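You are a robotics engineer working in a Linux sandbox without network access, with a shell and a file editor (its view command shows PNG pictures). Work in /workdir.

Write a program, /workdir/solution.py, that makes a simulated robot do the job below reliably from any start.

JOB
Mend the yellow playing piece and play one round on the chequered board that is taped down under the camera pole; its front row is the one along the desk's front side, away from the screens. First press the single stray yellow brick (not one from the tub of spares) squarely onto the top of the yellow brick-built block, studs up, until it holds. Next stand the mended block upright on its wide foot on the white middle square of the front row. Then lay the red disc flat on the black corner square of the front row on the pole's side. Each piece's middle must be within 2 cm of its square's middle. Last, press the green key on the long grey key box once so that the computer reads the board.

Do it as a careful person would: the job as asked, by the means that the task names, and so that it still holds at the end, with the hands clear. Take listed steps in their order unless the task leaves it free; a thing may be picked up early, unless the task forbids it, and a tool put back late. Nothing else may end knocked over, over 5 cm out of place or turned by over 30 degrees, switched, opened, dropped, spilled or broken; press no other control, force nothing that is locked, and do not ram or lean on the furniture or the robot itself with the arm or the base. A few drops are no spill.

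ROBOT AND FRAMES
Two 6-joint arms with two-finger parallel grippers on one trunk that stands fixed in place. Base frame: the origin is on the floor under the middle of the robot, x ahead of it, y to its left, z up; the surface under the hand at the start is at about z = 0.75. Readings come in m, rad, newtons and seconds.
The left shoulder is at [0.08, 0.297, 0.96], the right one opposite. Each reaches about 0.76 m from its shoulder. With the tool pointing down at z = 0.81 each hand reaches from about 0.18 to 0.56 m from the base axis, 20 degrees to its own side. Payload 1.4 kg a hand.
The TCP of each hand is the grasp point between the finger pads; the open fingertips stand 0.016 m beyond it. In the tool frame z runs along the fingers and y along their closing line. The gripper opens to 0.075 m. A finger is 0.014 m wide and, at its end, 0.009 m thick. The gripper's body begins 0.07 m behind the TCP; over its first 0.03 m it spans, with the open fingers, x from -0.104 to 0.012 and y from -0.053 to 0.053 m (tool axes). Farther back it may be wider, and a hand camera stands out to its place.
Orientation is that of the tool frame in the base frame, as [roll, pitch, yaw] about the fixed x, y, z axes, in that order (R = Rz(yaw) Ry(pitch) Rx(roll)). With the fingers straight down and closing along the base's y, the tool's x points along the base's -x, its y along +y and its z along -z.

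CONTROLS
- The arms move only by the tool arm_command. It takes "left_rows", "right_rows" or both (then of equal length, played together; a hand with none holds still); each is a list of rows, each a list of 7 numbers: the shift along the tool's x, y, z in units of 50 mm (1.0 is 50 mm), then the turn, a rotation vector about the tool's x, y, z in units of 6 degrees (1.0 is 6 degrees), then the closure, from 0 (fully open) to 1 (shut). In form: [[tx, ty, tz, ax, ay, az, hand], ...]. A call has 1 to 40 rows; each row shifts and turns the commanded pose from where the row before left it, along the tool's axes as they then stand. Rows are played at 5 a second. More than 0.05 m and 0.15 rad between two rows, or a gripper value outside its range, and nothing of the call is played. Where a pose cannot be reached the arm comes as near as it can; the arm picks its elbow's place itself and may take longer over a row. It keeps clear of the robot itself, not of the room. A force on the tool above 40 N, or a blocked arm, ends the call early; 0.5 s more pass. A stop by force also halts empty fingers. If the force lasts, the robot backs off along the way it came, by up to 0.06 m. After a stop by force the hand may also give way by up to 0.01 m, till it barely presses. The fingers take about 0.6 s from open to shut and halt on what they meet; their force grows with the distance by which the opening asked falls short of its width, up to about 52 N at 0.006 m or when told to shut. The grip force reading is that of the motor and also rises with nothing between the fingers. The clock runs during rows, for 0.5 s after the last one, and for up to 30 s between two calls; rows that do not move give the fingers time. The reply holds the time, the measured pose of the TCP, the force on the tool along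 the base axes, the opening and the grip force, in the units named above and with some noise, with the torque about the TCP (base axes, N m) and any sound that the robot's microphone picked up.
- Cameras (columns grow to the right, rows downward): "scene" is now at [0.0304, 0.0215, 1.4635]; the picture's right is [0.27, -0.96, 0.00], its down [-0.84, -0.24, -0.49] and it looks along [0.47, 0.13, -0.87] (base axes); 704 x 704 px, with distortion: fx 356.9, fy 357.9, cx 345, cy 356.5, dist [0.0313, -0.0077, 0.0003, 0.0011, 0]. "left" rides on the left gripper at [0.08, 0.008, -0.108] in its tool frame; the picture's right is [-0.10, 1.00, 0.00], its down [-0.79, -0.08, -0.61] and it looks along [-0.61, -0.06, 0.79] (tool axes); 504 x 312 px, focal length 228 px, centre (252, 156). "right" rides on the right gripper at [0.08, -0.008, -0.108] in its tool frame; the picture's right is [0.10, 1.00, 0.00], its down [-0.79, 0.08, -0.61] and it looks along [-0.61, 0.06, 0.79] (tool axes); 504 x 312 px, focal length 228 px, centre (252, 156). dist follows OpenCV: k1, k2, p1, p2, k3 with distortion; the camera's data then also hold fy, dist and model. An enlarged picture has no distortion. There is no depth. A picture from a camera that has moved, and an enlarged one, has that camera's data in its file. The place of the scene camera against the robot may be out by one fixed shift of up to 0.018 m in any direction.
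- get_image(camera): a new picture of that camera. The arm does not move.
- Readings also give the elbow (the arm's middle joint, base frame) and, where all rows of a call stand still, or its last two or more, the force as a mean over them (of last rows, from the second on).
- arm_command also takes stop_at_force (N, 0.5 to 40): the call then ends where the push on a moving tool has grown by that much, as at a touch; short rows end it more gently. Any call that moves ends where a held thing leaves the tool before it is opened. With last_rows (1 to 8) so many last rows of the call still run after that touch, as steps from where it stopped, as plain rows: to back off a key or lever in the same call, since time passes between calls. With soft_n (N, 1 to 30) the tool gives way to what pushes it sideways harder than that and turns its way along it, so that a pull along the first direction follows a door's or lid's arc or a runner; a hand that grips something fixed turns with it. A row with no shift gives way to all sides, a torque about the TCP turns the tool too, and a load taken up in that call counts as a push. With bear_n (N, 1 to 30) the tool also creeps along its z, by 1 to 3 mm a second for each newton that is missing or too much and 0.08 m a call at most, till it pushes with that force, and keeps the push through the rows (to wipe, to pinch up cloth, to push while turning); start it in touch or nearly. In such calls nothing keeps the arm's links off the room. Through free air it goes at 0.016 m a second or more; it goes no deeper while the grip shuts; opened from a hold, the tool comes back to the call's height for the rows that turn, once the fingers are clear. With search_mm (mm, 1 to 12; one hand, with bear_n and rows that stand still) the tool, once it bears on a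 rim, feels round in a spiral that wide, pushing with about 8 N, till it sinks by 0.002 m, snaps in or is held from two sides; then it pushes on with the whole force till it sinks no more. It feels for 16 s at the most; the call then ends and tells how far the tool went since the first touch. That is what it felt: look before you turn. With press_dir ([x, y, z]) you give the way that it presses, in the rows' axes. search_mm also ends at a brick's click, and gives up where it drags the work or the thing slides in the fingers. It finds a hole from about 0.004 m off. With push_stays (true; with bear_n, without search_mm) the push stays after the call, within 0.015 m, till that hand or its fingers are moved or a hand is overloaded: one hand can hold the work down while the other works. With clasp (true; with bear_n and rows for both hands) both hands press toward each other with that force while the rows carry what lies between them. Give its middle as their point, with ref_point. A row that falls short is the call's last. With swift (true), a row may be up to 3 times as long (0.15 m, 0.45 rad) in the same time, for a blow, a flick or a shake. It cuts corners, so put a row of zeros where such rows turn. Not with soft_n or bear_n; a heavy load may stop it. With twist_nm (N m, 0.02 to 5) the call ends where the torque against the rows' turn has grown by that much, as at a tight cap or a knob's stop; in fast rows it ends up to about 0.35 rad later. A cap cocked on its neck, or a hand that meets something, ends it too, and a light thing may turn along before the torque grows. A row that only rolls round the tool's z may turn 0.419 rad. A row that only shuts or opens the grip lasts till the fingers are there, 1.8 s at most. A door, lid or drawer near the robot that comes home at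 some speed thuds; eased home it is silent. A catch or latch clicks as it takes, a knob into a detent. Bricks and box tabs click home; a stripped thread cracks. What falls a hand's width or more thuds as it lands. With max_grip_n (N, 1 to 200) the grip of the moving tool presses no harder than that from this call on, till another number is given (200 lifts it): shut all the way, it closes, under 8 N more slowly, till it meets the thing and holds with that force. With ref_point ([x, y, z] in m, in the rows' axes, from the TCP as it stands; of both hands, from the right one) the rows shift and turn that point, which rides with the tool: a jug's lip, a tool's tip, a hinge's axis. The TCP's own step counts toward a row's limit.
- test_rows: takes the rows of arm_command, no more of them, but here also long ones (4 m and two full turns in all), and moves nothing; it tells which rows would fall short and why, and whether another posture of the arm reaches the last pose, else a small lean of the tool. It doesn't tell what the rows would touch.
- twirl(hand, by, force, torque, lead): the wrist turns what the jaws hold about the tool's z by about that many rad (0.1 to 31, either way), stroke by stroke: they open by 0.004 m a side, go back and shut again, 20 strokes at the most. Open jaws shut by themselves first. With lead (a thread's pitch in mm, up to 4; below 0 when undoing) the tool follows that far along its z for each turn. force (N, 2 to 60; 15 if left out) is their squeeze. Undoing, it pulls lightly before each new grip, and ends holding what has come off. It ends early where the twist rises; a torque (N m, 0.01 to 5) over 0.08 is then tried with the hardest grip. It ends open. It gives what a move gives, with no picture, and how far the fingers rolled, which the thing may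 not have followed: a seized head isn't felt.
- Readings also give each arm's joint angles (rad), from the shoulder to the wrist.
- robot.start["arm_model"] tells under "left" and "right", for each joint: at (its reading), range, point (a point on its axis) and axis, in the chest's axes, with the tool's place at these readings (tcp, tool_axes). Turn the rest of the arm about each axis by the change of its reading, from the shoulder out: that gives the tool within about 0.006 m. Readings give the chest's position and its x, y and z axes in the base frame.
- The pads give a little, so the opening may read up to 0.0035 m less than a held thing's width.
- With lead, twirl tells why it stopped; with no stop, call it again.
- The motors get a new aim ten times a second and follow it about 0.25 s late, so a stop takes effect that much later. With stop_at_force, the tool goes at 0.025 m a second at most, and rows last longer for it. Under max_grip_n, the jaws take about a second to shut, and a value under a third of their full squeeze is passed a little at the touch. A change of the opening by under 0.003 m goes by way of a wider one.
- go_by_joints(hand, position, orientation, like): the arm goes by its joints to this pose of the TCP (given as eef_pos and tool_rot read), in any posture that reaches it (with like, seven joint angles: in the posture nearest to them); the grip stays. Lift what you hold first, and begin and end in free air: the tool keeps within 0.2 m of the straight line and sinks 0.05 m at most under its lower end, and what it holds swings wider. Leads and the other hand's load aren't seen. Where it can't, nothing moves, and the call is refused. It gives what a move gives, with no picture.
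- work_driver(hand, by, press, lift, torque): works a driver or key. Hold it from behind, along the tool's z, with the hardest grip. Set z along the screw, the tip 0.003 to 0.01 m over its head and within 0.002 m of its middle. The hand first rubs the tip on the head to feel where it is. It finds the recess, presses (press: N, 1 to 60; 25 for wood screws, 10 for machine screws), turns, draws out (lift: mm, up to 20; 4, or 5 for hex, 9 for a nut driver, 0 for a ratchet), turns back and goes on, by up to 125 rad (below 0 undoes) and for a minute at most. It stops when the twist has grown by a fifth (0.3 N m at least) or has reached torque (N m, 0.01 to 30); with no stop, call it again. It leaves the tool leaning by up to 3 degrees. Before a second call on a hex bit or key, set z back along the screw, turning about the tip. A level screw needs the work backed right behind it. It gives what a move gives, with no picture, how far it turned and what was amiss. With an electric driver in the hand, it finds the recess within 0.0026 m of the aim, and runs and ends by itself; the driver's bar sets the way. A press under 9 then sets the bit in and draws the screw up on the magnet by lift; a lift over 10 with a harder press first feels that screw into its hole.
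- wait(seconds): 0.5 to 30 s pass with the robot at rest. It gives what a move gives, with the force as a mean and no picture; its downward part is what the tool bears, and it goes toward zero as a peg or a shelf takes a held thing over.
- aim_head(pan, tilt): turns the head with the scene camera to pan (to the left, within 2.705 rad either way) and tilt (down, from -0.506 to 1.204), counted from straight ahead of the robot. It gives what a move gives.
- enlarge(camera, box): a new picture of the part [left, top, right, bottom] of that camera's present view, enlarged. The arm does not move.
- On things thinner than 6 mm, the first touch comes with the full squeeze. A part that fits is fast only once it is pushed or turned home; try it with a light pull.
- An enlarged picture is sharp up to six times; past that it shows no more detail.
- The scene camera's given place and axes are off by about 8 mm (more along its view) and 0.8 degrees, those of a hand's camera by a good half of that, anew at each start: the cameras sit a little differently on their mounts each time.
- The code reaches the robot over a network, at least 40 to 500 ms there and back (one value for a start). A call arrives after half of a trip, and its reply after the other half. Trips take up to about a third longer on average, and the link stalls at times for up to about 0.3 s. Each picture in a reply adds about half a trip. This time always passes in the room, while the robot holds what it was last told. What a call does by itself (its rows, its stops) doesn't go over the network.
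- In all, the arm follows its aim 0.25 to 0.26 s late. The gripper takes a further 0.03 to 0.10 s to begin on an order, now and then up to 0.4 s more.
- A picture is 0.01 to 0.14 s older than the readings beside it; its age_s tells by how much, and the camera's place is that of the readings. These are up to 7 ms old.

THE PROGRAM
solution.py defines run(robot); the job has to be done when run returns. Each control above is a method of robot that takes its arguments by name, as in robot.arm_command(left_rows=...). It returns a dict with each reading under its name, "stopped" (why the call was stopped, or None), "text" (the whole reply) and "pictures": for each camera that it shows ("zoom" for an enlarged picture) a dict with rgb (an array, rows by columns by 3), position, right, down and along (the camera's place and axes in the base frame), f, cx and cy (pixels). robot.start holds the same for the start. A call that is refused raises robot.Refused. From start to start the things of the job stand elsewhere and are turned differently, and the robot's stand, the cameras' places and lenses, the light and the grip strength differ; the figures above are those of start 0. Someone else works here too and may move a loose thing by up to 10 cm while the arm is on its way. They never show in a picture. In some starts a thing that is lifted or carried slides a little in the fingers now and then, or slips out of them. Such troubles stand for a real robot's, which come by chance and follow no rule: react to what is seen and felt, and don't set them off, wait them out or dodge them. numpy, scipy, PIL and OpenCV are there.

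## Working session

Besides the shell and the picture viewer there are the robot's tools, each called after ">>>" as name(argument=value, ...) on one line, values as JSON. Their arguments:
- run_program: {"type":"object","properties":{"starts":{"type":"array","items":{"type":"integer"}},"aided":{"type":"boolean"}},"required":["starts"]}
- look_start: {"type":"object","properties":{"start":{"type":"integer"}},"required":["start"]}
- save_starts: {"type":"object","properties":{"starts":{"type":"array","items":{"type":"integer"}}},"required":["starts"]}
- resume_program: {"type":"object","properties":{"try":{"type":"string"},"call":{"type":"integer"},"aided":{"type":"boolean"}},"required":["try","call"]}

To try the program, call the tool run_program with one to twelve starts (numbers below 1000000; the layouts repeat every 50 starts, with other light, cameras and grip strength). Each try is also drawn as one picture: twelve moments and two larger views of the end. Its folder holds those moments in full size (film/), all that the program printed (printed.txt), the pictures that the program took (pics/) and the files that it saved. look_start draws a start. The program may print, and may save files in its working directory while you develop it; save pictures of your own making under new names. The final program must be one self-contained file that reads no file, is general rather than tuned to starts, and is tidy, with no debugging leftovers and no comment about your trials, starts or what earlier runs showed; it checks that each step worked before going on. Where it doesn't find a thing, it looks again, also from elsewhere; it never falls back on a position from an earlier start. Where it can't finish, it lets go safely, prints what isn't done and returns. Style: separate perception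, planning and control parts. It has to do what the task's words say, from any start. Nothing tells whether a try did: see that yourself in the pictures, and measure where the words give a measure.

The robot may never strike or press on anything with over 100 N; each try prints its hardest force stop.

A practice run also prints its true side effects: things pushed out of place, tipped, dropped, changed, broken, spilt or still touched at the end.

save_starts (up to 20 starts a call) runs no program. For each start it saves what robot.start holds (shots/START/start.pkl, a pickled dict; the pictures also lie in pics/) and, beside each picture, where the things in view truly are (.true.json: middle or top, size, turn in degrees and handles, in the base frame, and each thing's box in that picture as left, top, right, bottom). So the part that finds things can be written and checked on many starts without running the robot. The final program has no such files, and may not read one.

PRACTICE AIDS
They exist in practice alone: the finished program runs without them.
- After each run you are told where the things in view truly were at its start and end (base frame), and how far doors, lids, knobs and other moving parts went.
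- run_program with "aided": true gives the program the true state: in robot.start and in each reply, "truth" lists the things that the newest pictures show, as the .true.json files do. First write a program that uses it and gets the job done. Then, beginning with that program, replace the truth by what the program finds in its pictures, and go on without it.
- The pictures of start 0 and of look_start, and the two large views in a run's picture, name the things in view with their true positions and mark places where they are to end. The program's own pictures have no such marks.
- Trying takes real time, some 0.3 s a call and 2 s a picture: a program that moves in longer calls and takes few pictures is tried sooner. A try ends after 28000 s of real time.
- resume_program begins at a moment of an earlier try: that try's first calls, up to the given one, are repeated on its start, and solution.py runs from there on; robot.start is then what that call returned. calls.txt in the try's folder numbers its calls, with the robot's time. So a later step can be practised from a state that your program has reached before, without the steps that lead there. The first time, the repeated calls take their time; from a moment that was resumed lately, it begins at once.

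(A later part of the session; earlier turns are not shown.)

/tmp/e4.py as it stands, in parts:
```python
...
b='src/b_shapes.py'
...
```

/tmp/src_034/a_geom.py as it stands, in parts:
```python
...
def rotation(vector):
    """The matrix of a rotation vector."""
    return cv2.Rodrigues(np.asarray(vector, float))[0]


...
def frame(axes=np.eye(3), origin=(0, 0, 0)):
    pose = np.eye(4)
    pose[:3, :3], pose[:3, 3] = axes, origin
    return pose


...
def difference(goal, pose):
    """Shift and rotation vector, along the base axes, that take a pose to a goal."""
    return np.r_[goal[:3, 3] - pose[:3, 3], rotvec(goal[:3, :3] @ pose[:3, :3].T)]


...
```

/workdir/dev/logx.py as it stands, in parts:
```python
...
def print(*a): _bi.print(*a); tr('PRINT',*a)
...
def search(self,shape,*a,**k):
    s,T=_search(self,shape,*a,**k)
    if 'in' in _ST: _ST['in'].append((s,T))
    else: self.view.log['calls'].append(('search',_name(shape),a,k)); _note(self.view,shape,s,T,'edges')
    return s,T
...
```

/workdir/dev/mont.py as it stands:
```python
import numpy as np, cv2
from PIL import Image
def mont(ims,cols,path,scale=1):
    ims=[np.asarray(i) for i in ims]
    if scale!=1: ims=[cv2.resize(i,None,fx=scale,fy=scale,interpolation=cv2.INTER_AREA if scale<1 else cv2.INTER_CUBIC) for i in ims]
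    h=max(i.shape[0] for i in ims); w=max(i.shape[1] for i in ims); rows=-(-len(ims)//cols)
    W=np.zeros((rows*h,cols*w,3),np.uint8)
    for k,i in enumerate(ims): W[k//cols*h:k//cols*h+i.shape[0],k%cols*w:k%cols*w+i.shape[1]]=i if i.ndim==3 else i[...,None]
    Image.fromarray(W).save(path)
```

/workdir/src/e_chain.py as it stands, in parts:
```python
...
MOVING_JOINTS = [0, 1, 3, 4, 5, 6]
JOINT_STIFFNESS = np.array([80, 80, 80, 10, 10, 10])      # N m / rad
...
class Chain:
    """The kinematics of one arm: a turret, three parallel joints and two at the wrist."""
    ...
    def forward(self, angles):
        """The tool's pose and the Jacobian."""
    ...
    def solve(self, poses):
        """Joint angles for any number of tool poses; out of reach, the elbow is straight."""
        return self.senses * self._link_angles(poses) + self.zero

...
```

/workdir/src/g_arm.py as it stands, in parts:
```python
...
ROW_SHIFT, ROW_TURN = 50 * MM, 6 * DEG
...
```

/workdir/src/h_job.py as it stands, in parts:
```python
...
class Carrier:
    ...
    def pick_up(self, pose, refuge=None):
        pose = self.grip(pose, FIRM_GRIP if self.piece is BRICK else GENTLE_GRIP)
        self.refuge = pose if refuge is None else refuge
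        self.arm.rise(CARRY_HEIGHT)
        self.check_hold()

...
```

>>> resume_program(try="040_start31", call=189)

```text
start 31: the program ran to its end; ended at 372 s after 23 calls; force stops 0; side effects: none; picture: runs/043_start31/film.png
truly, at the start (base frame, m): middle brick middle [0.297, 0.075, 0.774], turned -15.0 degrees; block middle [0.295, 0.067, 0.755], turned -15.0 degrees; front centre square top [0.579, 0.163, 0.753], turned -90.0 degrees; disc middle [0.367, 0.033, 0.753], turned 47.0 degrees; front right square top [0.579, 0.105, 0.753], turned -90.0 degrees; read key middle [0.599, -0.144, 0.782], slid to -0.0 (shut 0.0, open 0.002); lower brick middle [0.297, 0.075, 0.764], turned -15.0 degrees; foot brick middle [0.299, 0.083, 0.755], turned -15.0 degrees; top brick middle [0.37, 0.23, 0.755], turned -90.0 degrees; hint key middle [0.599, -0.178, 0.781], slid to -0.0 (shut 0.0, open 0.002); new key middle [0.599, -0.212, 0.781], slid to -0.0 (shut 0.0, open 0.002); key box middle [0.595, -0.22, 0.765], turned -90.0 degrees; save key middle [0.599, -0.246, 0.781], slid to -0.0 (shut 0.0, open 0.002); level dial middle [0.597, -0.29, 0.788], turned to 0.0 degrees (shut 0.0, open 70.0); camera shutter middle [0.623, 0.141, 1.225], slid to 0.022 (shut 0.0, open 0.022)
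truly, at the end (base frame, m): middle brick middle [0.307, 0.104, 0.774], turned -25.0 degrees; block middle [0.303, 0.096, 0.755], turned -25.0 degrees; front centre square top [0.579, 0.163, 0.753], turned -90.0 degrees; disc middle [0.367, 0.033, 0.753], turned 47.0 degrees; front right square top [0.579, 0.105, 0.753], turned -90.0 degrees; read key middle [0.599, -0.144, 0.782], slid to -0.0 (shut 0.0, open 0.002); top brick middle [0.304, 0.106, 0.784], turned -117.0 degrees; lower brick middle [0.307, 0.104, 0.764], turned -25.0 degrees; foot brick middle [0.31, 0.111, 0.755], turned -25.0 degrees; level dial middle [0.597, -0.29, 0.788], turned to 0.0 degrees (shut 0.0, open 70.0); save key middle [0.599, -0.246, 0.781], slid to -0.0 (shut 0.0, open 0.002); new key middle [0.599, -0.212, 0.781], slid to -0.0 (shut 0.0, open 0.002); key box middle [0.595, -0.22, 0.765], turned -90.0 degrees; piece tray middle [0.625, -0.435, 0.761], turned -90.0 degrees; hint key middle [0.599, -0.178, 0.781], slid to -0.0 (shut 0.0, open 0.002); white wire middle [0.6, 0.501, 0.754]
truly, parts that move: read key slides from 0 (shut) to 2 (open) mm: -0 at the start, -0 to -0 on the way, -0 at the end; hint key slides from 0 (shut) to 2 (open) mm: -0 at the start, -0 to -0 on the way, -0 at the end; new key slides from 0 (shut) to 2 (open) mm: -0 at the start, -0 to -0 on the way, -0 at the end; save key slides from 0 (shut) to 2 (open) mm: -0 at the start, -0 to -0 on the way, -0 at the end; level dial turns from 0 (shut) to 70 (open) degrees: 0 at the start, 0 to 0 on the way, 0 at the end; camera shutter slides from 0 (shut) to 22 (open) mm: 22 at the start, 22 to 22 on the way, 22 at the end
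start [292.7  95.7 795.4] [ 0.  0.  0. -0. -0.  0.] F [-0.2  1.1  2.8] M [-3.  8. -3.] 
f6 [292.8  95.6 794.6] [-0.1  0.2  0.8  0.  -0.1 -0. ] F [-0.1  0.5  6.5] M [-4.  3. -4.] 
f9 [293.   95.6 794.1] [-0.   0.4  1.3 -0.1 -0.1  0.1] F [-0.6  1.4 10.7] M [-10.  -2.  -1.] 
f12 [294.1  96.1 793.8] [ 0.7  1.4  1.5 -0.1  0.2 -0.1] F [-1.3  1.4 13.9] M [-11.  -8.   2.] 
f13 [293.8  95.7 793.7] [ 0.2  1.2  1.6 -0.2  0.3  0. ] F [-0.8  0.8 14.2] M [-11.  -6.  -4.] 
x+2 [295.1  96.2 794.1] [1.  2.3 1.1 1.2 1.6 0.1] F [-2.2  1.7 14.6] M [-17. -11.  -5.] 
x-2 [294.3  96.8 792.3] [ 1.4  1.6  3.  -1.5  0.1  0.3] F [ 1.  -0.5 11.8] M [-13.  -2.  -3.] 
x+4 [297.   96.2 794.4] [1.5 4.1 0.6 2.4 3.  0. ] F [-2.6  1.7 14. ] M [-22. -22.  -1.] 
x-4 [294.8  98.2 791.5] [ 2.9  1.8  3.8 -3.1 -0.9  0.2] F [ 1.2 -2.5 12.1] M [-5.  4. -2.] 
x+0 [295.9  97.5 792.7] [ 2.5  2.9  2.5 -1.   0.7  0.3] F [-2.6  1.8 12.6] M [-12. -12.   3.] 
y+2 [295.3  96.5 792.3] [ 1.4  2.6  2.9 -1.5  2.   0.4] F [-1.8  1.9 14.9] M [-14.  -5.  -7.] 
y-2 [296.6  97.9 792.9] [ 3.   3.5  2.2  0.2 -0.   0.2] F [-0.8 -0.8 11. ] M [ -7. -26.  -3.] 
y+4 [295.5  97.  792.5] [ 1.9  2.7  2.7 -2.7  4.3  0.2] F [-0.5  0.3 16.3] M [-15.   2.  -8.] 
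y-4 [297.9  98.3 793. ] [ 3.7  4.6  2.   1.2 -1.7  0.2] F [-0.2 -1.2 10.2] M [ -6. -30.  -3.] 
y+0 [296.5  96.7 792.8] [ 1.8  3.7  2.3 -0.3  0.4  0.3] F [ 0.7  0.4 12.5] M [-14.  -6.  -5.] 
z+2 [296.3  96.8 792.5] [ 1.9  3.5  2.6 -0.7  0.8  1.5] F [ 3.1 -2.1 12.6] M [-16.  -9.   0.] 
z-2 [297.1  97.1 792.8] [ 2.4  4.2  2.3 -0.4  1.2 -1.2] F [-2.8  3.  13.3] M [-14.  -5. -11.] 
z+4 [296.2  97.2 792.2] [ 2.2  3.3  2.9 -1.3  1.   3.1] F [ 2.9 -2.6 12.1] M [-11. -13.   8.] 
z-4 [297.5  96.6 793.1] [ 2.   4.6  1.9 -0.2  1.8 -3. ] F [-2.4  2.2 13.1] M [-10. -12. -12.] 
z+0 [297.2  96.7 792.7] [ 2.   4.4  2.3 -0.6  1.3 -0.6] F [ 2.5 -2.4 12.8] M [-17.  -9.   1.]
```

```bash
cd /workdir; cat > dev/t41.py <<'EOF'
import re,glob,sys,numpy as np,pickle
np.set_printoptions(precision=1,suppress=True,linewidth=220)
out=[]
for r in sys.argv[1:]:
  for d in sorted(glob.glob('/workdir/runs/%03d_start*'%int(r))):
    seq=None; last=None
    for l in open(d+'/trace.txt'):
        s=re.sub(' +',' ',l).replace('[ ','[')
        m=re.search(r' m\d+ (\w) (\w+)<(\w+) t(\d+) \[(.*)\] F(-?[\d.]+) op([\d.]+)(.*)',s)
        if not m: continue
        z=float(m[5].split()[2]); F=float(m[6])
        if m[3]=='touch_down':
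            if seq is None: seq=dict(d=d[-11:],z=[last[0]],F=[last[1]],op=float(m[7]),ev=''); out.append(seq)
            seq['z'].append(z); seq['F'].append(F); seq['ev']+=m[8].strip()
        else: seq=None
        last=(z,F)
for s in out:
    z=np.array(s['z'][:-1]); F=np.array(s['F'][:-1]); e=z-z[0]+np.arange(len(z))
    s['e']=e; s['f']=F-F[0]
    grow=e-np.minimum.accumulate(e)
    print(s['d'],'op%.0f'%s['op'],len(z),s['ev'],'e',e[-7:],'F',(F-F[0])[-6:],'free max e %.1f grow %.1f F %.1f'%(e[:-5].max(initial=0),grow[:-5].max(initial=0),(F-F[0])[:-5].max(initial=0)))
pickle.dump(out,open('/tmp/td.pkl','wb'))
EOF
python3 dev/t41.py 40 41; for r in 029 030 031 033 034; do for d in runs/${r}_start*; do python3 - $d <<'EOF'
import sys,re
L=open(sys.argv[1]+'/trace.txt').read()
n=len(re.findall('rise<pick_up',L))
if n>3: print(sys.argv[1][5:],n,[m for m in re.findall(r'rise<pick_up.*op([\d]+)',L)],[re.findall(r'gauge_hold edges (\w+)',x)[0] for x in L.split('rise<pick_up')[1:] if 'gauge_hold edges' in x])
EOF
done; done
```

```text
040_start10 op30 15  e [ 0.   0.1 -0.4  0.3  1.2  2.1  2.8] F [-0.6 -0.4  0.8  0.4  1.6  1.9] free max e 0.1 grow 1.5 F 0.2
040_start10 op14 10  e [0.3 0.7 1.3 0.9 1.2 2.1 3. ] F [1.  0.7 0.8 0.9 1.6 2.3] free max e 0.7 grow 0.7 F 1.0
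040_start10 op15 10  e [ 1.  -0.3  0.  -0.9  0.3  1.4  2.7] F [ 0.1 -0.2 -0.3  0.1 -0.1  0.1] free max e 1.9 grow 1.9 F 0.5
040_start10 op48 4  e [0.  0.5 1.4 2.5] F [ 0.  -0.2  0.1  0.2] free max e 0.0 grow 0.0 F 0.0
040_start12 op14 10  e [0.7 0.5 0.6 0.9 1.7 2.6 3.4] F [0.8 0.5 0.9 0.9 1.7 2.5] free max e 0.7 grow 1.0 F 0.8
040_start12 op31 13  e [2.2 2.  1.  1.9 1.8 1.9 2.9] F [1.  1.3 1.2 1.2 1.7 1.9] free max e 2.2 grow 3.3 F 1.0
040_start12 op48 9  e [-1.1 -0.6  0.2  0.4  1.2  1.8  3. ] F [0.  0.8 0.5 1.  1.6 1.2] free max e 0.2 grow 0.5 F 0.4
040_start17 op31 32  e [-0.4  0.1  0.  -0.3 -0.3  0.5  1.4] F [0.7 0.8 0.8 0.6 1.2 2.5] free max e 0.5 grow 1.9 F 0.8
040_start17 op30 28  e [0.2 0.1 0.3 0.7 1.4 2.  2.9] F [0.  0.  0.4 0.3 1.6 2.6] free max e 0.8 grow 1.0 F 0.6
040_start17 op31 25  e [0.7 0.6 0.7 0.  0.5 1.  1.7] F [-0.2  0.1  0.4  0.6  1.1  2.5] free max e 1.5 grow 1.7 F 1.0
040_start17 op14 12  e [-0.1 -0.3 -0.5 -0.2  0.5  1.4  2. ] F [0.  0.3 0.6 0.9 1.6 2.7] free max e 0.1 grow 0.9 F 0.0
040_start17 op31 10  e [0.9 1.2 1.1 2.1 1.4 2.4 3.5] F [-0.5 -0.3 -0.2  0.4  0.2  0.2] free max e 1.2 grow 1.2 F 0.0
040_start17 op48 9  e [ 1.   0.9  0.9 -0.1  0.8  1.8  2.8] F [0.5 0.1 0.5 0.7 1.6 0.4] free max e 1.0 grow 1.0 F 0.5
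040_start23 op31 8  e [1.  1.3 1.4 2.1 2.1 2.8 3.6] F [0.5 0.3 1.  0.9 1.9 2.8] free max e 1.3 grow 1.3 F 0.5
040_start23 op32 15  e [ 0.1 -1.6 -1.1  0.   0.   0.6  1.6] F [ 0.4 -0.4 -0.9 -0.3  0.2 -0.1] free max e 0.7 grow 1.7 F 0.4
040_start23 op48 10  e [ 0.3 -0.5  0.5  0.2  1.1  2.1  3.3] F [0.4 0.  0.1 1.1 0.9 0.5] free max e 1.9 grow 1.9 F 0.4
040_start26 op30 10  e [0.3 1.2 0.  0.9 1.8 2.7 3.6] F [0.3 0.2 1.2 1.4 1.9 2.6] free max e 1.2 grow 1.2 F 0.6
040_start26 op31 11  e [0.7 0.2 1.1 0.6 1.5 1.3 2.2] F [-0.2  0.4  0.   0.1  0.1  0.4] free max e 0.8 grow 1.1 F 0.2
040_start26 op48 5  e [0.  1.  1.6 2.  2.7] F [ 0.   0.1 -0.2  0.3  0.3] free max e 0.0 grow 0.0 F 0.0
040_start31 op31 44  e [0.8 0.6 0.5 1.5 1.3 2.3 3.2] F [-0.1  0.3  0.   1.   1.2  2.5] free max e 1.5 grow 2.4 F 0.8
040_start31 op31 10  e [-1.5 -1.5 -1.3 -0.9 -0.1  0.7  1.6] F [ 0.2 -0.5  0.1  0.5  1.7  2.7] free max e 0.0 grow 0.0 F 0.4
040_start31 op32 11  e [-0.8 -0.3 -1.   0.   0.9  1.9  2.9] F [0.1 0.4 0.6 0.9 1.6 0.7] free max e 0.0 grow 0.8 F 0.1
040_start31 op48 8  e [1.  1.6 1.5 0.6 1.6 2.4 3.4] F [0.5 0.1 0.5 0.3 1.3 0.4] free max e 1.6 grow 1.6 F 0.5
041_start14 op15 10  e [-0.1  0.2  0.1  0.8  1.6  2.2  3.1] F [-0.2  0.   0.2  0.7  1.3  1.5] free max e 0.5 grow 0.7 F 0.4
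041_start20 op15 33 pop e [-0.4 -0.1 -0.3  0.5  1.5  1.9  2.6] F [0.4 0.8 1.7 1.4 1.4 2.8] free max e 0.8 grow 1.2 F 0.6
041_start20 op14 8  e [0.3 1.2 0.9 0.9 1.6 2.4 3.2] F [ 0.  -0.1  0.2  1.   1.2  2.7] free max e 1.2 grow 1.2 F 0.0
041_start22 op30 30  e [-1.7 -2.3 -1.4 -0.5  0.5  1.4  2.4] F [0.9 1.1 1.2 1.9 1.9 2.8] free max e 0.0 grow 1.8 F 0.9
041_start22 op31 34  e [-0.4  0.2 -1.  -0.6  0.4  1.3  2.3] F [-0.1  0.1  1.1  0.9  1.7  1.2] free max e 0.4 grow 2.7 F 0.7
041_start22 op30 21  e [1.9 1.9 1.5 2.3 2.5 2.6 3.6] F [0.1 0.5 0.8 0.5 1.  0.7] free max e 2.7 grow 2.7 F 1.2
041_start22 op14 9  e [ 0.5  0.5  0.2 -0.1  0.8  1.6  2.4] F [0.2 0.6 0.9 1.4 1.8 2.7] free max e 0.5 grow 0.5 F 0.6
041_start29 op30 42  e [-1.8 -0.8 -1.5 -0.7 -0.7 -0.7  0.2] F [-0.4  0.3 -0.7 -0.4  0.8  2.3] free max e 0.0 grow 1.7 F 0.3
041_start29 op14 9  e [-0.1  0.4 -0.1  0.5  1.   1.8  2.7] F [ 0.5  0.  -0.1  1.1  2.   2.5] free max e 0.4 grow 1.1 F 0.5
/041_start3 op14 27  e [0.5 0.7 0.7 0.5 0.7 1.6 2.5] F [-0.4 -0.2 -0.4  0.7  1.3  1.5] free max e 0.7 grow 4.3 F 0.0
/041_start3 op30 45  e [-1.3 -0.4 -0.6 -0.9  0.   1.   1.9] F [-0.5 -0.6  0.5  1.3  0.9  2.7] free max e 1.0 grow 1.7 F 0.4
/041_start3 op31 9  e [-0.2 -0.2  0.1  0.3  0.3  0.1  0.9] F [0.7 0.6 0.5 0.1 1.9 2.6] free max e 0.2 grow 0.2 F 0.8
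/041_start5 op30 25  e [-0.1 -0.3  0.3  1.3  2.2  3.1  4.1] F [0.3 0.8 0.8 1.5 1.9 1.5] free max e 3.0 grow 3.0 F 1.0
/041_start5 op15 8  e [ 0.9 -0.2  0.6  0.8  1.3  2.1  3. ] F [-0.3  0.4  0.1  0.7  0.3  0.6] free max e 0.9 grow 0.9 F 0.0
029_start27 4 ['30', '31', '15', '48'] ['BRICK', 'MENDED', 'MENDED', 'DISC']
029_start31 4 ['14', '30', '31', '48'] ['BRICK', 'BRICK', 'MENDED', 'DISC']
029_start32 4 ['30', '31', '31', '48'] ['BRICK', 'MENDED', 'MENDED', 'DISC']
029_start51 4 ['14', '15', '48', '48'] ['BRICK', 'MENDED', 'DISC', 'DISC']
030_start36 4 ['14', '31', '36', '48'] ['BRICK', 'MENDED', 'DISC']
030_start51 4 ['14', '15', '48', '48'] ['BRICK', 'MENDED', 'DISC', 'DISC']
030_start74 4 ['30', '14', '15', '48'] ['BRICK', 'BRICK', 'MENDED', 'DISC']
031_start12 5 ['14', '15', '31', '31', '48'] ['BRICK', 'MENDED', 'MENDED', 'MENDED', 'DISC']
031_start14 5 ['14', '31', '48', '48', '47'] ['BRICK', 'MENDED', 'DISC', 'DISC', 'DISC']
031_start16 4 ['30', '31', '15', '48'] ['BRICK', 'MENDED', 'MENDED', 'DISC']
031_start20 5 ['14', '31', '15', '31', '48'] ['BRICK', 'MENDED', 'MENDED', 'MENDED', 'DISC']
031_start28 15 ['14', '30', '14', '30', '14', '30', '14', '14', '14', '14', '31', '30', '30', '31', '48'] ['BRICK', 'BRICK', 'BRICK', 'BRICK', 'BRICK', 'BRICK', 'BRICK', 'BRICK', 'BRICK', 'BRICK', 'BRICK', 'BRICK', 'BRICK', 'MENDED', 'DISC']
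031_start29 5 ['30', '30', '14', '31', '48'] ['BRICK', 'BRICK', 'BRICK', 'MENDED', 'DISC']
031_start36 6 ['14', '31', '15', '15', '15', '48'] ['BRICK', 'MENDED', 'MENDED', 'MENDED', 'MENDED', 'DISC']
031_start9 4 ['14', '14', '15', '48'] ['BRICK', 'BRICK', 'MENDED', 'DISC']
033_start52 4 ['31', '30', '15', '48'] ['BLOCK', 'BRICK', 'MENDED', 'DISC']
033_start57 4 ['14', '15', '48', '48'] ['BRICK', 'MENDED', 'DISC', 'DISC']
033_start63 5 ['14', '15', '48', '48', '48'] ['BRICK', 'MENDED', 'DISC', 'DISC', 'DISC']
033_start69 4 ['14', '15', '48', '48'] ['BRICK', 'MENDED', 'DISC', 'DISC']
034_start69 4 ['14', '15', '48', '48'] ['BRICK', 'MENDED', 'DISC', 'DISC']
```

```bash
cd /workdir; cat > dev/t42.py <<'EOF'
import pickle,numpy as np
np.set_printoptions(precision=1,suppress=True,linewidth=220)
S=pickle.load(open('/tmp/td.pkl','rb'))
for n in (2,3,4):
    g=np.concatenate([(s['e'][n:]-s['e'][:-n])[:-4] for s in S if len(s['e'])>n+4])
    print(n,len(g),np.sort(g)[-12:], 'end:',np.sort([s['e'][-1]-s['e'][max(-1-n,-len(s['e']))] for s in S]))
f=np.concatenate([s['f'][:-5] for s in S]); print(np.sort(f)[-10:],f.std())
for s in S:
    if s['f'][-1]<1.3: print(s['d'],s['op'],s['e'][-12:],s['f'][-12:])
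EOF
python3 dev/t42.py
```

```text
2 410 [1.5 1.5 1.5 1.6 1.6 1.6 1.7 1.7 1.8 1.9 1.9 1.9] end: [0.6 0.7 0.9 1.1 1.1 1.1 1.1 1.2 1.5 1.5 1.5 1.5 1.6 1.6 1.6 1.6 1.7 1.7 1.7 1.7 1.7 1.8 1.8 1.8 1.8 1.8 1.9 1.9 1.9 1.9 1.9 2.  2.  2.  2.1 2.2 2.4]
3 375 [1.6 1.6 1.6 1.7 1.8 1.9 1.9 2.2 2.4 2.4 2.4 2.7] end: [0.6 0.9 1.  1.3 1.4 1.5 1.6 1.6 1.7 1.7 1.7 1.7 2.  2.1 2.1 2.2 2.2 2.2 2.2 2.3 2.3 2.5 2.5 2.5 2.5 2.5 2.6 2.7 2.8 2.8 2.8 2.9 2.9 2.9 2.9 3.1 3.6]
4 340 [1.7 1.7 1.7 1.8 1.8 1.9 2.1 2.2 2.3 2.3 2.5 3.3] end: [0.8 1.  1.1 1.4 1.7 1.7 1.8 1.9 1.9 1.9 2.1 2.2 2.2 2.3 2.4 2.4 2.5 2.5 2.5 2.6 2.7 2.7 2.7 2.7 2.8 2.8 2.8 2.8 2.9 2.9 3.  3.2 3.3 3.6 3.8 3.8 3.9]
[0.8 0.8 0.8 0.8 0.9 1.  1.  1.  1.  1.2] 0.3673558690884331
040_start10 15.3 [ 0.   1.1  1.9  1.  -0.3  0.  -0.9  0.3  1.4  2.7] [ 0.   0.5  0.4  0.3  0.1 -0.2 -0.3  0.1 -0.1  0.1]
040_start10 48.2 [0.  0.5 1.4 2.5] [ 0.  -0.2  0.1  0.2]
040_start12 48.3 [ 0.   0.2 -1.1 -0.6  0.2  0.4  1.2  1.8  3. ] [0.  0.4 0.  0.  0.8 0.5 1.  1.6 1.2]
040_start17 31.3 [0.  1.  0.7 0.9 1.2 1.1 2.1 1.4 2.4 3.5] [ 0.  -0.7 -0.3 -0.1 -0.5 -0.3 -0.2  0.4  0.2  0.2]
040_start17 48.1 [ 0.   0.8  1.   0.9  0.9 -0.1  0.8  1.8  2.8] [0.  0.1 0.  0.5 0.1 0.5 0.7 1.6 0.4]
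040_start23 31.5 [ 0.3 -0.2  0.7 -0.4  0.2  0.1 -1.6 -1.1  0.   0.   0.6  1.6] [-0.8 -0.3 -0.2 -0.4 -0.5 -0.3  0.4 -0.4 -0.9 -0.3  0.2 -0.1]
040_start23 48.1 [ 0.   1.   1.9  0.3 -0.5  0.5  0.2  1.1  2.1  3.3] [ 0.  -0.1  0.   0.   0.4  0.   0.1  1.1  0.9  0.5]
040_start26 31.3 [ 0.  -0.3  0.5  0.8  0.7  0.2  1.1  0.6  1.5  1.3  2.2] [ 0.  -0.2 -0.4  0.2  0.2 -0.2  0.4  0.   0.1  0.1  0.4]
040_start26 48.3 [0.  1.  1.6 2.  2.7] [ 0.   0.1 -0.2  0.3  0.3]
040_start31 31.5 [ 0.  -0.7 -1.1 -0.6 -0.8 -0.3 -1.   0.   0.9  1.9  2.9] [ 0.  -0.2 -0.4 -0.4 -0.1  0.1  0.4  0.6  0.9  1.6  0.7]
040_start31 48.4 [0.  1.  1.6 1.5 0.6 1.6 2.4 3.4] [ 0.  -0.2  0.5  0.1  0.5  0.3  1.3  0.4]
041_start22 30.6 [-2.5 -1.5 -2.3 -1.6 -1.3 -0.4  0.2 -1.  -0.6  0.4  1.3  2.3] [ 0.5 -0.1  0.  -0.7  0.7  0.  -0.1  0.1  1.1  0.9  1.7  1.2]
041_start22 30.3 [1.6 1.5 2.3 2.2 2.7 1.9 1.9 1.5 2.3 2.5 2.6 3.6] [0.  0.7 0.  1.2 0.8 0.7 0.1 0.5 0.8 0.5 1.  0.7]
/041_start5 14.7 [ 0.   0.9 -0.2  0.6  0.8  1.3  2.1  3. ] [ 0.   0.  -0.3  0.4  0.1  0.7  0.3  0.6]
```

```bash
cd /workdir; cat src/e_chain.py; cat dev/t30.py; cat dev/ld.py | head -30
```

```text
# ======================================================================================
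# Planning
# ======================================================================================

MOVING_JOINTS = [0, 1, 3, 4, 5, 6]
JOINT_STIFFNESS = np.array([80, 80, 80, 10, 10, 10])      # N m / rad
FINGERS_DOWN = turn(Y * np.pi)


def tool_pose(position, yaw, lean=0.0):
    """Fingers down with the hand camera behind; a lean points the fingers forward."""
    return shift(position) @ turn(Z * yaw) @ turn(-Y * lean) @ FINGERS_DOWN


class Chain:
    """The kinematics of one arm: a turret, three parallel joints and two at the wrist."""

    def __init__(self, start, side):
        model = start["arm_model"][side]
        chest = frame(np.array(start["chest axes"]).T, start["chest position"])
        self.rest = np.array(model["at"])[MOVING_JOINTS]
        self.low, self.high = np.array(model["range"])[MOVING_JOINTS].T
        self.points = apply(chest, np.array(model["point"])[MOVING_JOINTS])
        self.axes = unit(np.array(model["axis"])[MOVING_JOINTS] @ chest[:3, :3].T)
        self.tool = chest @ frame(np.array(model["tool_axes"]).T, model["tcp"])
        self.tool[:3, :3] = Rotation.from_matrix(self.tool[:3, :3]).as_matrix()
        self.turret, shoulder, elbow, forearm_end, hand_joint, roll_joint = self.points
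        wrist = hand_joint + self.axes[4] * dot(roll_joint - hand_joint, self.axes[4])
        self.wrist_in_tool = apply(inverse(self.tool), wrist)
        outward, mirror = np.cross(self.axes[1], Z), -np.sign(self.axes[0, 2])
        self.senses = np.array([mirror, 1, 1, 1, mirror, mirror])
        flat = lambda vector: dot(vector, outward) + 1j * dot(vector, Z)
        self.shoulder = flat(shoulder - self.turret)
        self.wrist_link = flat(wrist - forearm_end) / flat(mirror * self.axes[4])
        self.hinge_length = np.linalg.norm(hand_joint - wrist)
        self.upper_arm, self.forearm = abs(flat(elbow - shoulder)), abs(flat(forearm_end - elbow))
        self.zero = self.rest - self.senses * self._link_angles(self.tool)

    def forward(self, angles):
        """The tool's pose and the Jacobian."""
        axes, origin = np.eye(3), np.zeros(3)
        places, directions = np.zeros((2, 6, 3))
        for i, (point, axis) in enumerate(zip(self.points, self.axes)):
            places[i], directions[i] = axes @ point + origin, axes @ axis
            axes = axes @ rotation(axis * (angles[i] - self.rest[i]))
            origin = places[i] - axes @ point
        pose = frame(axes, origin) @ self.tool
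        return pose, np.r_[np.cross(directions, pose[:3, 3] - places).T, directions.T]

    def _wrist(self, poses):
        """The wrist's place from the turret, the axis of the parallel joints and that of the wrist's hinge."""
        wrist = poses[..., :3, :3] @ self.wrist_in_tool + poses[..., :3, 3] - self.turret
        across = unit(np.cross(Z, wrist))
        return wrist, across, unit(np.cross(poses[..., :3, 2], across))

    def housings(self, poses):
        """The middles of the two motor housings at the wrist, for each tool pose."""
        wrist, across, hinge = self._wrist(poses)
        offsets = hinge * self.hinge_length, np.cross(hinge, across) * abs(self.wrist_link)
        return np.stack([self.turret + wrist + offset for offset in offsets], -2)

    def _link_angles(self, poses):
        wrist, across, hinge = self._wrist(poses)
        outward, back, camera_side = np.cross(across, Z), -poses[..., :3, 2], poses[..., :3, 0]
        flat = lambda vector: dot(vector, outward) + 1j * dot(vector, Z)
        reach = flat(wrist) - self.wrist_link * flat(hinge) - self.shoulder
        cosine = (abs(reach) ** 2 - self.upper_arm ** 2 - self.forearm ** 2) / (2 * self.upper_arm * self.forearm)
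        bend = np.arccos(np.clip(cosine, -1, 1))
        upper = np.angle(reach) + np.angle(self.upper_arm + self.forearm * np.exp(1j * bend))
        return np.stack([-np.arctan2(outward[..., 1], outward[..., 0]), -upper, bend,
                         upper - bend - np.angle(flat(hinge)), -np.arcsin(np.clip(dot(back, across), -1, 1)),
                         np.arctan2(dot(camera_side, np.cross(hinge, back)), -dot(camera_side, hinge))], -1)

    def solve(self, poses):
        """Joint angles for any number of tool poses; out of reach, the elbow is straight."""
        return self.senses * self._link_angles(poses) + self.zero

    def within_limits(self, pose):
        """The pose itself or, where it would take a joint to its end, one close by."""
        return self.forward(np.clip(self.solve(pose), self.low + 0.06, self.high - 0.06))[0]

    def slack(self, poses):
        """How far, in radians, the most cramped joint stays from its limit or from a straight elbow."""
        angles = self.solve(poses)
        room = np.minimum(angles - self.low, self.high - angles)
        room[..., 2] = np.minimum(room[..., 2], (angles[..., 2] - self.zero[2] - 0.2) / 2)
        return room.min(-1)
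# touch-down sequences: excess lag and force per step
exec(open('/workdir/dev/ld.py').read())
import re
for run in sys.argv[1:]:
  for d in sorted(glob.glob('/workdir/runs/%03d_start*'%int(run))):
    D=pickle.load(open(d+'/log.pkl','rb')); tags={}
    for line in open(d+'/trace.txt'):
        m=re.match(r'  m(\d+) (\w) (\S+) t(\d+)',line)
        if m: tags.setdefault((m[2],int(m[4])),[]).append(m[3])
    M=[l for l in D['log'] if l['kind']=='move' and l['control']=='arm_command']
    lines=[re.match(r'  m(\d+) (\w) (\S+) t(\d+)',x) for x in open(d+'/trace.txt')]; lines=[x for x in lines if x]
    assert len(lines)==len(M),(len(lines),len(M))
    P=lambda r,s:frame(Rotation.from_euler('xyz',r[s+'_tool_rot']).as_matrix(),r[s+'_eef_pos'])
    cmd={s:P(D['start'],s) for s in('left','right')}; seq=[]; prev=None
    for l,x in zip(M,lines):
        s='left' if 'left_rows' in l['args'] else 'right'; r=l['r']
        for row in l['args'][s+'_rows']: cmd[s]=cmd[s]@frame(rotation(np.array(row[3:6])*ROW_TURN),np.array(row[:3])*ROW_SHIFT)
        if r['stopped'] or 'out of reach' in r['text']: cmd[s]=P(r,s)
        now=(cmd[s][2,3]*1e3,P(r,s)[2,3]*1e3,r.get(s+'_mean force',r[s+'_wrist_force'])[2],r[s+'_opening']*1e3,P(r,s)[:2,3]*1e3)
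        if 'touch_down' in x[3]: seq=(seq or [prev])+[now]
        elif seq:
            a=seq[0]; print(d.split('runs/')[1],s[0],'op%.0f x%.0f'%(a[3],a[4][0]),' | '.join('d%.1f ex%.1f F%.1f'%(a[0]-b[0],(a[0]-b[0])-(a[1]-b[1]),b[2]-a[2]) for b in seq[1:-1])); seq=[]
        prev=now
import sys,pickle,glob,time; sys.path.insert(0,'/workdir/dev')
exec(''.join(open(f).read() for f in sorted(glob.glob('/workdir/src/*.py'))))
from mont import mont; from lay import layout
np.set_printoptions(precision=1,suppress=True,linewidth=220)
def desc(T): return np.r_[T[:3,3]*1e3,np.degrees([-T[1,2],T[0,2],heading(T[:3,0])])]
def mmdeg(d): return np.r_[d[:3]*1e3,np.degrees(d[3:])]
def start(i): return pickle.load(open(f'/workdir/shots/{i}/start.pkl','rb'))
def runlog(n,s='*'): return pickle.load(open(sorted(glob.glob('/workdir/runs/%03d_start%s'%(n,s)))[0]+'/log.pkl','rb'))
def mkview(l):
    v=View.__new__(View); v.__dict__.update(l['view'])
    if v.rgb.ndim<3: v.rgb=cv2.imdecode(v.rgb,1); v.open=np.unpackbits(v.open)[:v.size.prod()].reshape(v.size[::-1]).astype(np.float32)
    if not hasattr(v,'open'): v.open=np.ones(v.size[::-1],np.float32)
    return v
def pics(D): return [l for l in D['log'] if l['kind']=='pic']
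def over(v,S,T,s=1.0,im=None):
    im=cv2.resize(v.rgb,None,fx=s,fy=s,interpolation=cv2.INTER_CUBIC) if im is None else im
    for u in v.project(apply(T,S.visible_edges(T,v.origin)[0])): cv2.circle(im,tuple(np.round(((u+.5)*s-.5)*16).astype(int)),8,(255,0,255),-1,cv2.LINE_AA,4)
    return im
```

```bash
cd /workdir; cat > dev/t43.py <<'EOF'
# touch-down sequences: read force, modelled spring force
exec(open('/workdir/dev/ld.py').read())
import re
out=[]
for run in sys.argv[1:]:
  for d in sorted(glob.glob('/workdir/runs/%03d_start*'%int(run))):
    D=pickle.load(open(d+'/log.pkl','rb')); ch={s:Chain(D['start'],s) for s in('left','right')}
    M=[l for l in D['log'] if l['kind']=='move' and l['control']=='arm_command']
    lines=[re.match(r'  m(\d+) (\w) (\S+) t(\d+)',x) for x in open(d+'/trace.txt')]; lines=[x for x in lines if x]
    if len(lines)!=len(M): print('skip',d); continue
    P=lambda r,s:frame(Rotation.from_euler('xyz',r[s+'_tool_rot']).as_matrix(),r[s+'_eef_pos'])
    cmd={s:P(D['start'],s) for s in('left','right')}; seq=[]; prev=None
    for l,x in zip(M,lines):
        s='left' if 'left_rows' in l['args'] else 'right'; r=l['r']
        for row in l['args'][s+'_rows']: cmd[s]=cmd[s]@frame(rotation(np.array(row[3:6])*ROW_TURN),np.array(row[:3])*ROW_SHIFT)
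        if r['stopped'] or 'out of reach' in r['text']: cmd[s]=P(r,s)
        J=ch[s].forward(np.array(r[s+'_joint angles'])[MOVING_JOINTS])[1]; lag=difference(cmd[s],P(r,s))
        C=J@np.diag(1/JOINT_STIFFNESS)@J.T
        now=dict(lag=lag,C=C,F=r.get(s+'_mean force',r[s+'_wrist_force'])[2],op=r[s+'_opening']*1e3,p=P(r,s)[:3,3]*1e3,W=-np.linalg.solve(C,lag)[2])
        if 'touch_down' in x[3]: seq=(seq or [prev])+[now]
        elif seq:
            seq=seq[:-1]; a=seq[0]; K=1/a['C'][2,2]/1e3
            e=np.array([a['lag'][2]-b['lag'][2] for b in seq])*1e3; F=np.array([b['F']-a['F'] for b in seq]); W=np.array([b['W']-a['W'] for b in seq])
            out.append((e*K,F,W)); print(d.split('runs/')[1],'op%.0f x%.0f K%.2f n%d'%(a['op'],a['p'][0],K,len(seq)),'eK',(e*K)[-6:],'F',F[-6:],'W',W[-6:]); seq=[]
        prev=now
for i,n in enumerate('eK F W'.split()):
    f=np.concatenate([o[i][1:-5] for o in out]); print(n,f.mean().round(2),f.std().round(2),np.sort(f)[-8:])
f=np.concatenate([(o[0]+o[1])[1:-5]/2 for o in out]); print('avg',f.mean().round(2),f.std().round(2),np.sort(f)[-8:])
EOF
python3 dev/t43.py 40 41
```

```text
040_start10 op30 x322 K0.51 n15 eK [ 0.1 -0.2  0.2  0.6  1.1  1.4] F [-0.6 -0.4  0.8  0.4  1.6  1.9] W [ 0.2 -0.1  0.3  0.8  1.3  1.6]
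040_start10 op14 x317 K0.62 n10 eK [0.4 0.8 0.6 0.7 1.3 1.9] F [0.9 0.6 0.8 0.9 1.6 2.2] W [0.4 0.8 0.6 0.8 1.4 2. ]
040_start10 op15 x526 K0.23 n10 eK [-0.1  0.  -0.2  0.1  0.3  0.6] F [ 0.1 -0.2 -0.3  0.1 -0.1  0.1] W [-0.2 -0.2 -0.6  0.   0.6  1.1]
040_start10 op48 x520 K0.16 n4 eK [0.  0.1 0.2 0.4] F [ 0.  -0.2  0.1  0.2] W [0.  0.3 0.7 1. ]
040_start12 op14 x337 K0.40 n10 eK [0.2 0.2 0.4 0.7 1.  1.4] F [0.7 0.5 0.9 0.9 1.7 2.4] W [0.4 0.5 0.6 1.  1.4 1.8]
040_start12 op31 x476 K0.27 n13 eK [0.5 0.3 0.5 0.5 0.5 0.8] F [1.1 1.3 1.3 1.3 1.7 2. ] W [1.7 1.4 1.6 1.6 1.5 2. ]
040_start12 op48 x475 K0.24 n9 eK [-0.1  0.   0.1  0.3  0.4  0.7] F [-0.   0.8  0.5  1.   1.5  1.2] W [-0.2 -0.1  0.   0.3  0.6  0.8]
040_start17 op31 x338 K0.55 n32 eK [ 0.1 -0.  -0.2 -0.2  0.3  0.8] F [0.6 0.8 0.8 0.6 1.2 2.5] W [ 0.1  0.1 -0.1 -0.1  0.4  1. ]
040_start17 op30 x346 K0.45 n28 eK [0.  0.1 0.3 0.6 0.9 1.3] F [0.1 0.1 0.4 0.3 1.6 2.6] W [-0.1 -0.1  0.3  0.8  1.3  1.9]
040_start17 op31 x339 K0.37 n25 eK [0.2 0.3 0.  0.2 0.4 0.6] F [-0.2  0.1  0.4  0.6  1.1  2.5] W [1.1 1.2 0.2 0.9 1.6 2.6]
040_start17 op14 x236 K0.62 n12 eK [-0.2 -0.3 -0.1  0.3  0.9  1.2] F [-0.   0.3  0.6  0.9  1.5  2.6] W [-0.3 -0.4 -0.1  0.4  1.   1.6]
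040_start17 op31 x522 K0.15 n10 eK [0.2 0.2 0.3 0.2 0.4 0.5] F [-0.5 -0.3 -0.2  0.4  0.2  0.2] W [1.  0.8 1.5 1.2 1.3 1.7]
040_start17 op48 x530 K0.21 n9 eK [ 0.2  0.2 -0.   0.2  0.4  0.6] F [0.5 0.1 0.5 0.7 1.5 0.4] W [ 0.3  0.4 -0.   0.3  0.7  1. ]
040_start23 op31 x316 K0.66 n8 eK [0.9 0.9 1.4 1.4 1.8 2.4] F [0.4 0.3 0.9 0.9 1.9 2.7] W [0.9 0.9 1.4 1.4 1.9 2.4]
040_start23 op32 x623 K0.13 n15 eK [-0.2 -0.1 -0.  -0.   0.1  0.2] F [ 0.4 -0.3 -0.9 -0.3  0.2 -0.1] W [-0.7 -0.5 -0.1 -0.3 -0.1  0.3]
040_start23 op48 x618 K0.12 n10 eK [-0.1  0.1  0.   0.1  0.3  0.4] F [ 0.4 -0.1  0.1  1.1  0.9  0.5] W [0.1 0.5 0.4 0.7 1.1 1.4]
040_start26 op30 x432 K0.32 n10 eK [ 0.4 -0.   0.3  0.6  0.9  1.1] F [0.3 0.2 1.2 1.3 1.9 2.6] W [ 0.5 -0.   0.4  0.8  1.2  1.7]
040_start26 op31 x574 K0.21 n11 eK [0.  0.2 0.1 0.3 0.3 0.5] F [-0.2  0.3  0.   0.1  0.1  0.3] W [0.3 0.6 0.7 1.1 1.  1.2]
040_start26 op48 x572 K0.20 n5 eK [0.  0.2 0.3 0.4 0.5] F [ 0.   0.2 -0.1  0.4  0.3] W [0.  0.3 0.8 1.  1.4]
040_start31 op31 x337 K0.59 n44 eK [0.4 0.3 0.9 0.8 1.4 1.9] F [-0.1  0.4  0.1  1.   1.3  2.5] W [0.3 0.5 1.3 1.2 1.9 2.5]
040_start31 op31 x294 K0.62 n10 eK [-0.9 -0.8 -0.6 -0.1  0.4  1. ] F [ 0.1 -0.5  0.1  0.5  1.7  2.7] W [-1.  -0.9 -0.6 -0.   0.5  1.1]
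040_start31 op32 x575 K0.22 n11 eK [-0.1 -0.2 -0.   0.2  0.4  0.6] F [0.1 0.4 0.6 0.9 1.6 0.7] W [-0.5 -1.3 -0.9 -0.6 -0.1  0.1]
040_start31 op48 x575 K0.21 n8 eK [0.3 0.3 0.1 0.3 0.5 0.7] F [0.5 0.1 0.6 0.3 1.4 0.4] W [0.3 0.2 0.1 0.4 0.7 0.6]
041_start14 op15 x378 K0.51 n10 eK [0.1 0.1 0.4 0.8 1.1 1.6] F [-0.2  0.1  0.2  0.7  1.3  1.5] W [0.2 0.1 0.6 1.1 1.5 2.1]
041_start20 op15 x320 K0.62 n33 eK [-0.1 -0.2  0.3  0.9  1.2  1.6] F [0.3 0.8 1.7 1.4 1.3 2.8] W [0.2 0.  0.7 1.5 1.8 2.3]
041_start20 op14 x321 K0.60 n8 eK [0.7 0.5 0.5 1.  1.4 1.9] F [ 0.  -0.1  0.2  1.   1.2  2.7] W [0.8 0.7 0.6 1.1 1.6 2.2]
041_start22 op30 x337 K0.23 n30 eK [-0.5 -0.3 -0.1  0.1  0.3  0.5] F [0.9 1.1 1.2 1.9 1.9 2.8] W [-0.8 -0.4 -0.1  0.3  0.6  1. ]
041_start22 op31 x347 K0.38 n34 eK [ 0.1 -0.4 -0.2  0.2  0.5  0.9] F [-0.1  0.2  1.1  1.   1.7  1.3] W [ 0.2 -0.6 -0.4  0.2  0.7  1.2]
041_start22 op30 x333 K0.23 n21 eK [0.4 0.3 0.5 0.6 0.6 0.8] F [0.  0.5 0.8 0.5 0.9 0.7] W [0.5 0.3 0.6 0.6 0.7 0.9]
041_start22 op14 x224 K0.60 n9 eK [ 0.3  0.1 -0.1  0.5  1.   1.4] F [0.2 0.5 0.8 1.3 1.8 2.6] W [ 0.4  0.1 -0.1  0.5  1.1  1.7]
041_start29 op30 x316 K0.79 n42 eK [-0.6 -1.2 -0.6 -0.6 -0.6  0.2] F [-0.4  0.3 -0.6 -0.4  0.8  2.3] W [0.7 0.1 0.9 0.9 0.9 1.9]
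041_start29 op14 x304 K0.50 n9 eK [ 0.2 -0.1  0.3  0.5  0.9  1.4] F [ 0.5  0.  -0.1  1.1  2.   2.5] W [0.3 0.  0.4 0.6 1.1 1.5]
041_start3 op14 x339 K0.22 n27 eK [0.2 0.2 0.1 0.2 0.3 0.5] F [-0.4 -0.2 -0.4  0.7  1.3  1.5] W [0.3 0.3 0.3 0.3 0.5 0.8]
041_start3 op30 x337 K0.51 n45 eK [-0.2 -0.3 -0.5 -0.   0.5  1. ] F [-0.5 -0.6  0.5  1.4  0.9  2.7] W [0.4 0.5 0.2 0.9 1.5 2.2]
041_start3 op31 x243 K0.86 n9 eK [-0.2  0.1  0.3  0.3  0.1  0.8] F [0.7 0.6 0.6 0.1 1.9 2.7] W [-0.3  0.2  0.3  0.1  0.1  0.9]
041_start5 op30 x323 K0.27 n25 eK [-0.1  0.1  0.4  0.6  0.8  1.1] F [0.2 0.8 0.7 1.5 1.8 1.5] W [0.7 0.9 1.2 1.6 1.9 2.3]
041_start5 op15 x442 K0.26 n8 eK [-0.1  0.2  0.2  0.3  0.5  0.8] F [-0.3  0.4  0.1  0.7  0.3  0.6] W [-0.1  0.1  0.1  0.2  0.4  0.7]
eK -0.09 0.42 [0.7 0.7 0.8 0.8 0.9 0.9 0.9 0.9]
F 0.07 0.37 [0.8 0.9 0.9 0.9 0.9 1.  1.1 1.2]
W 0.09 0.56 [1.6 1.7 1.7 1.7 1.7 1.8 1.8 2.1]
avg -0.01 0.32 [0.7 0.7 0.7 0.7 0.8 0.8 0.8 0.8]
```

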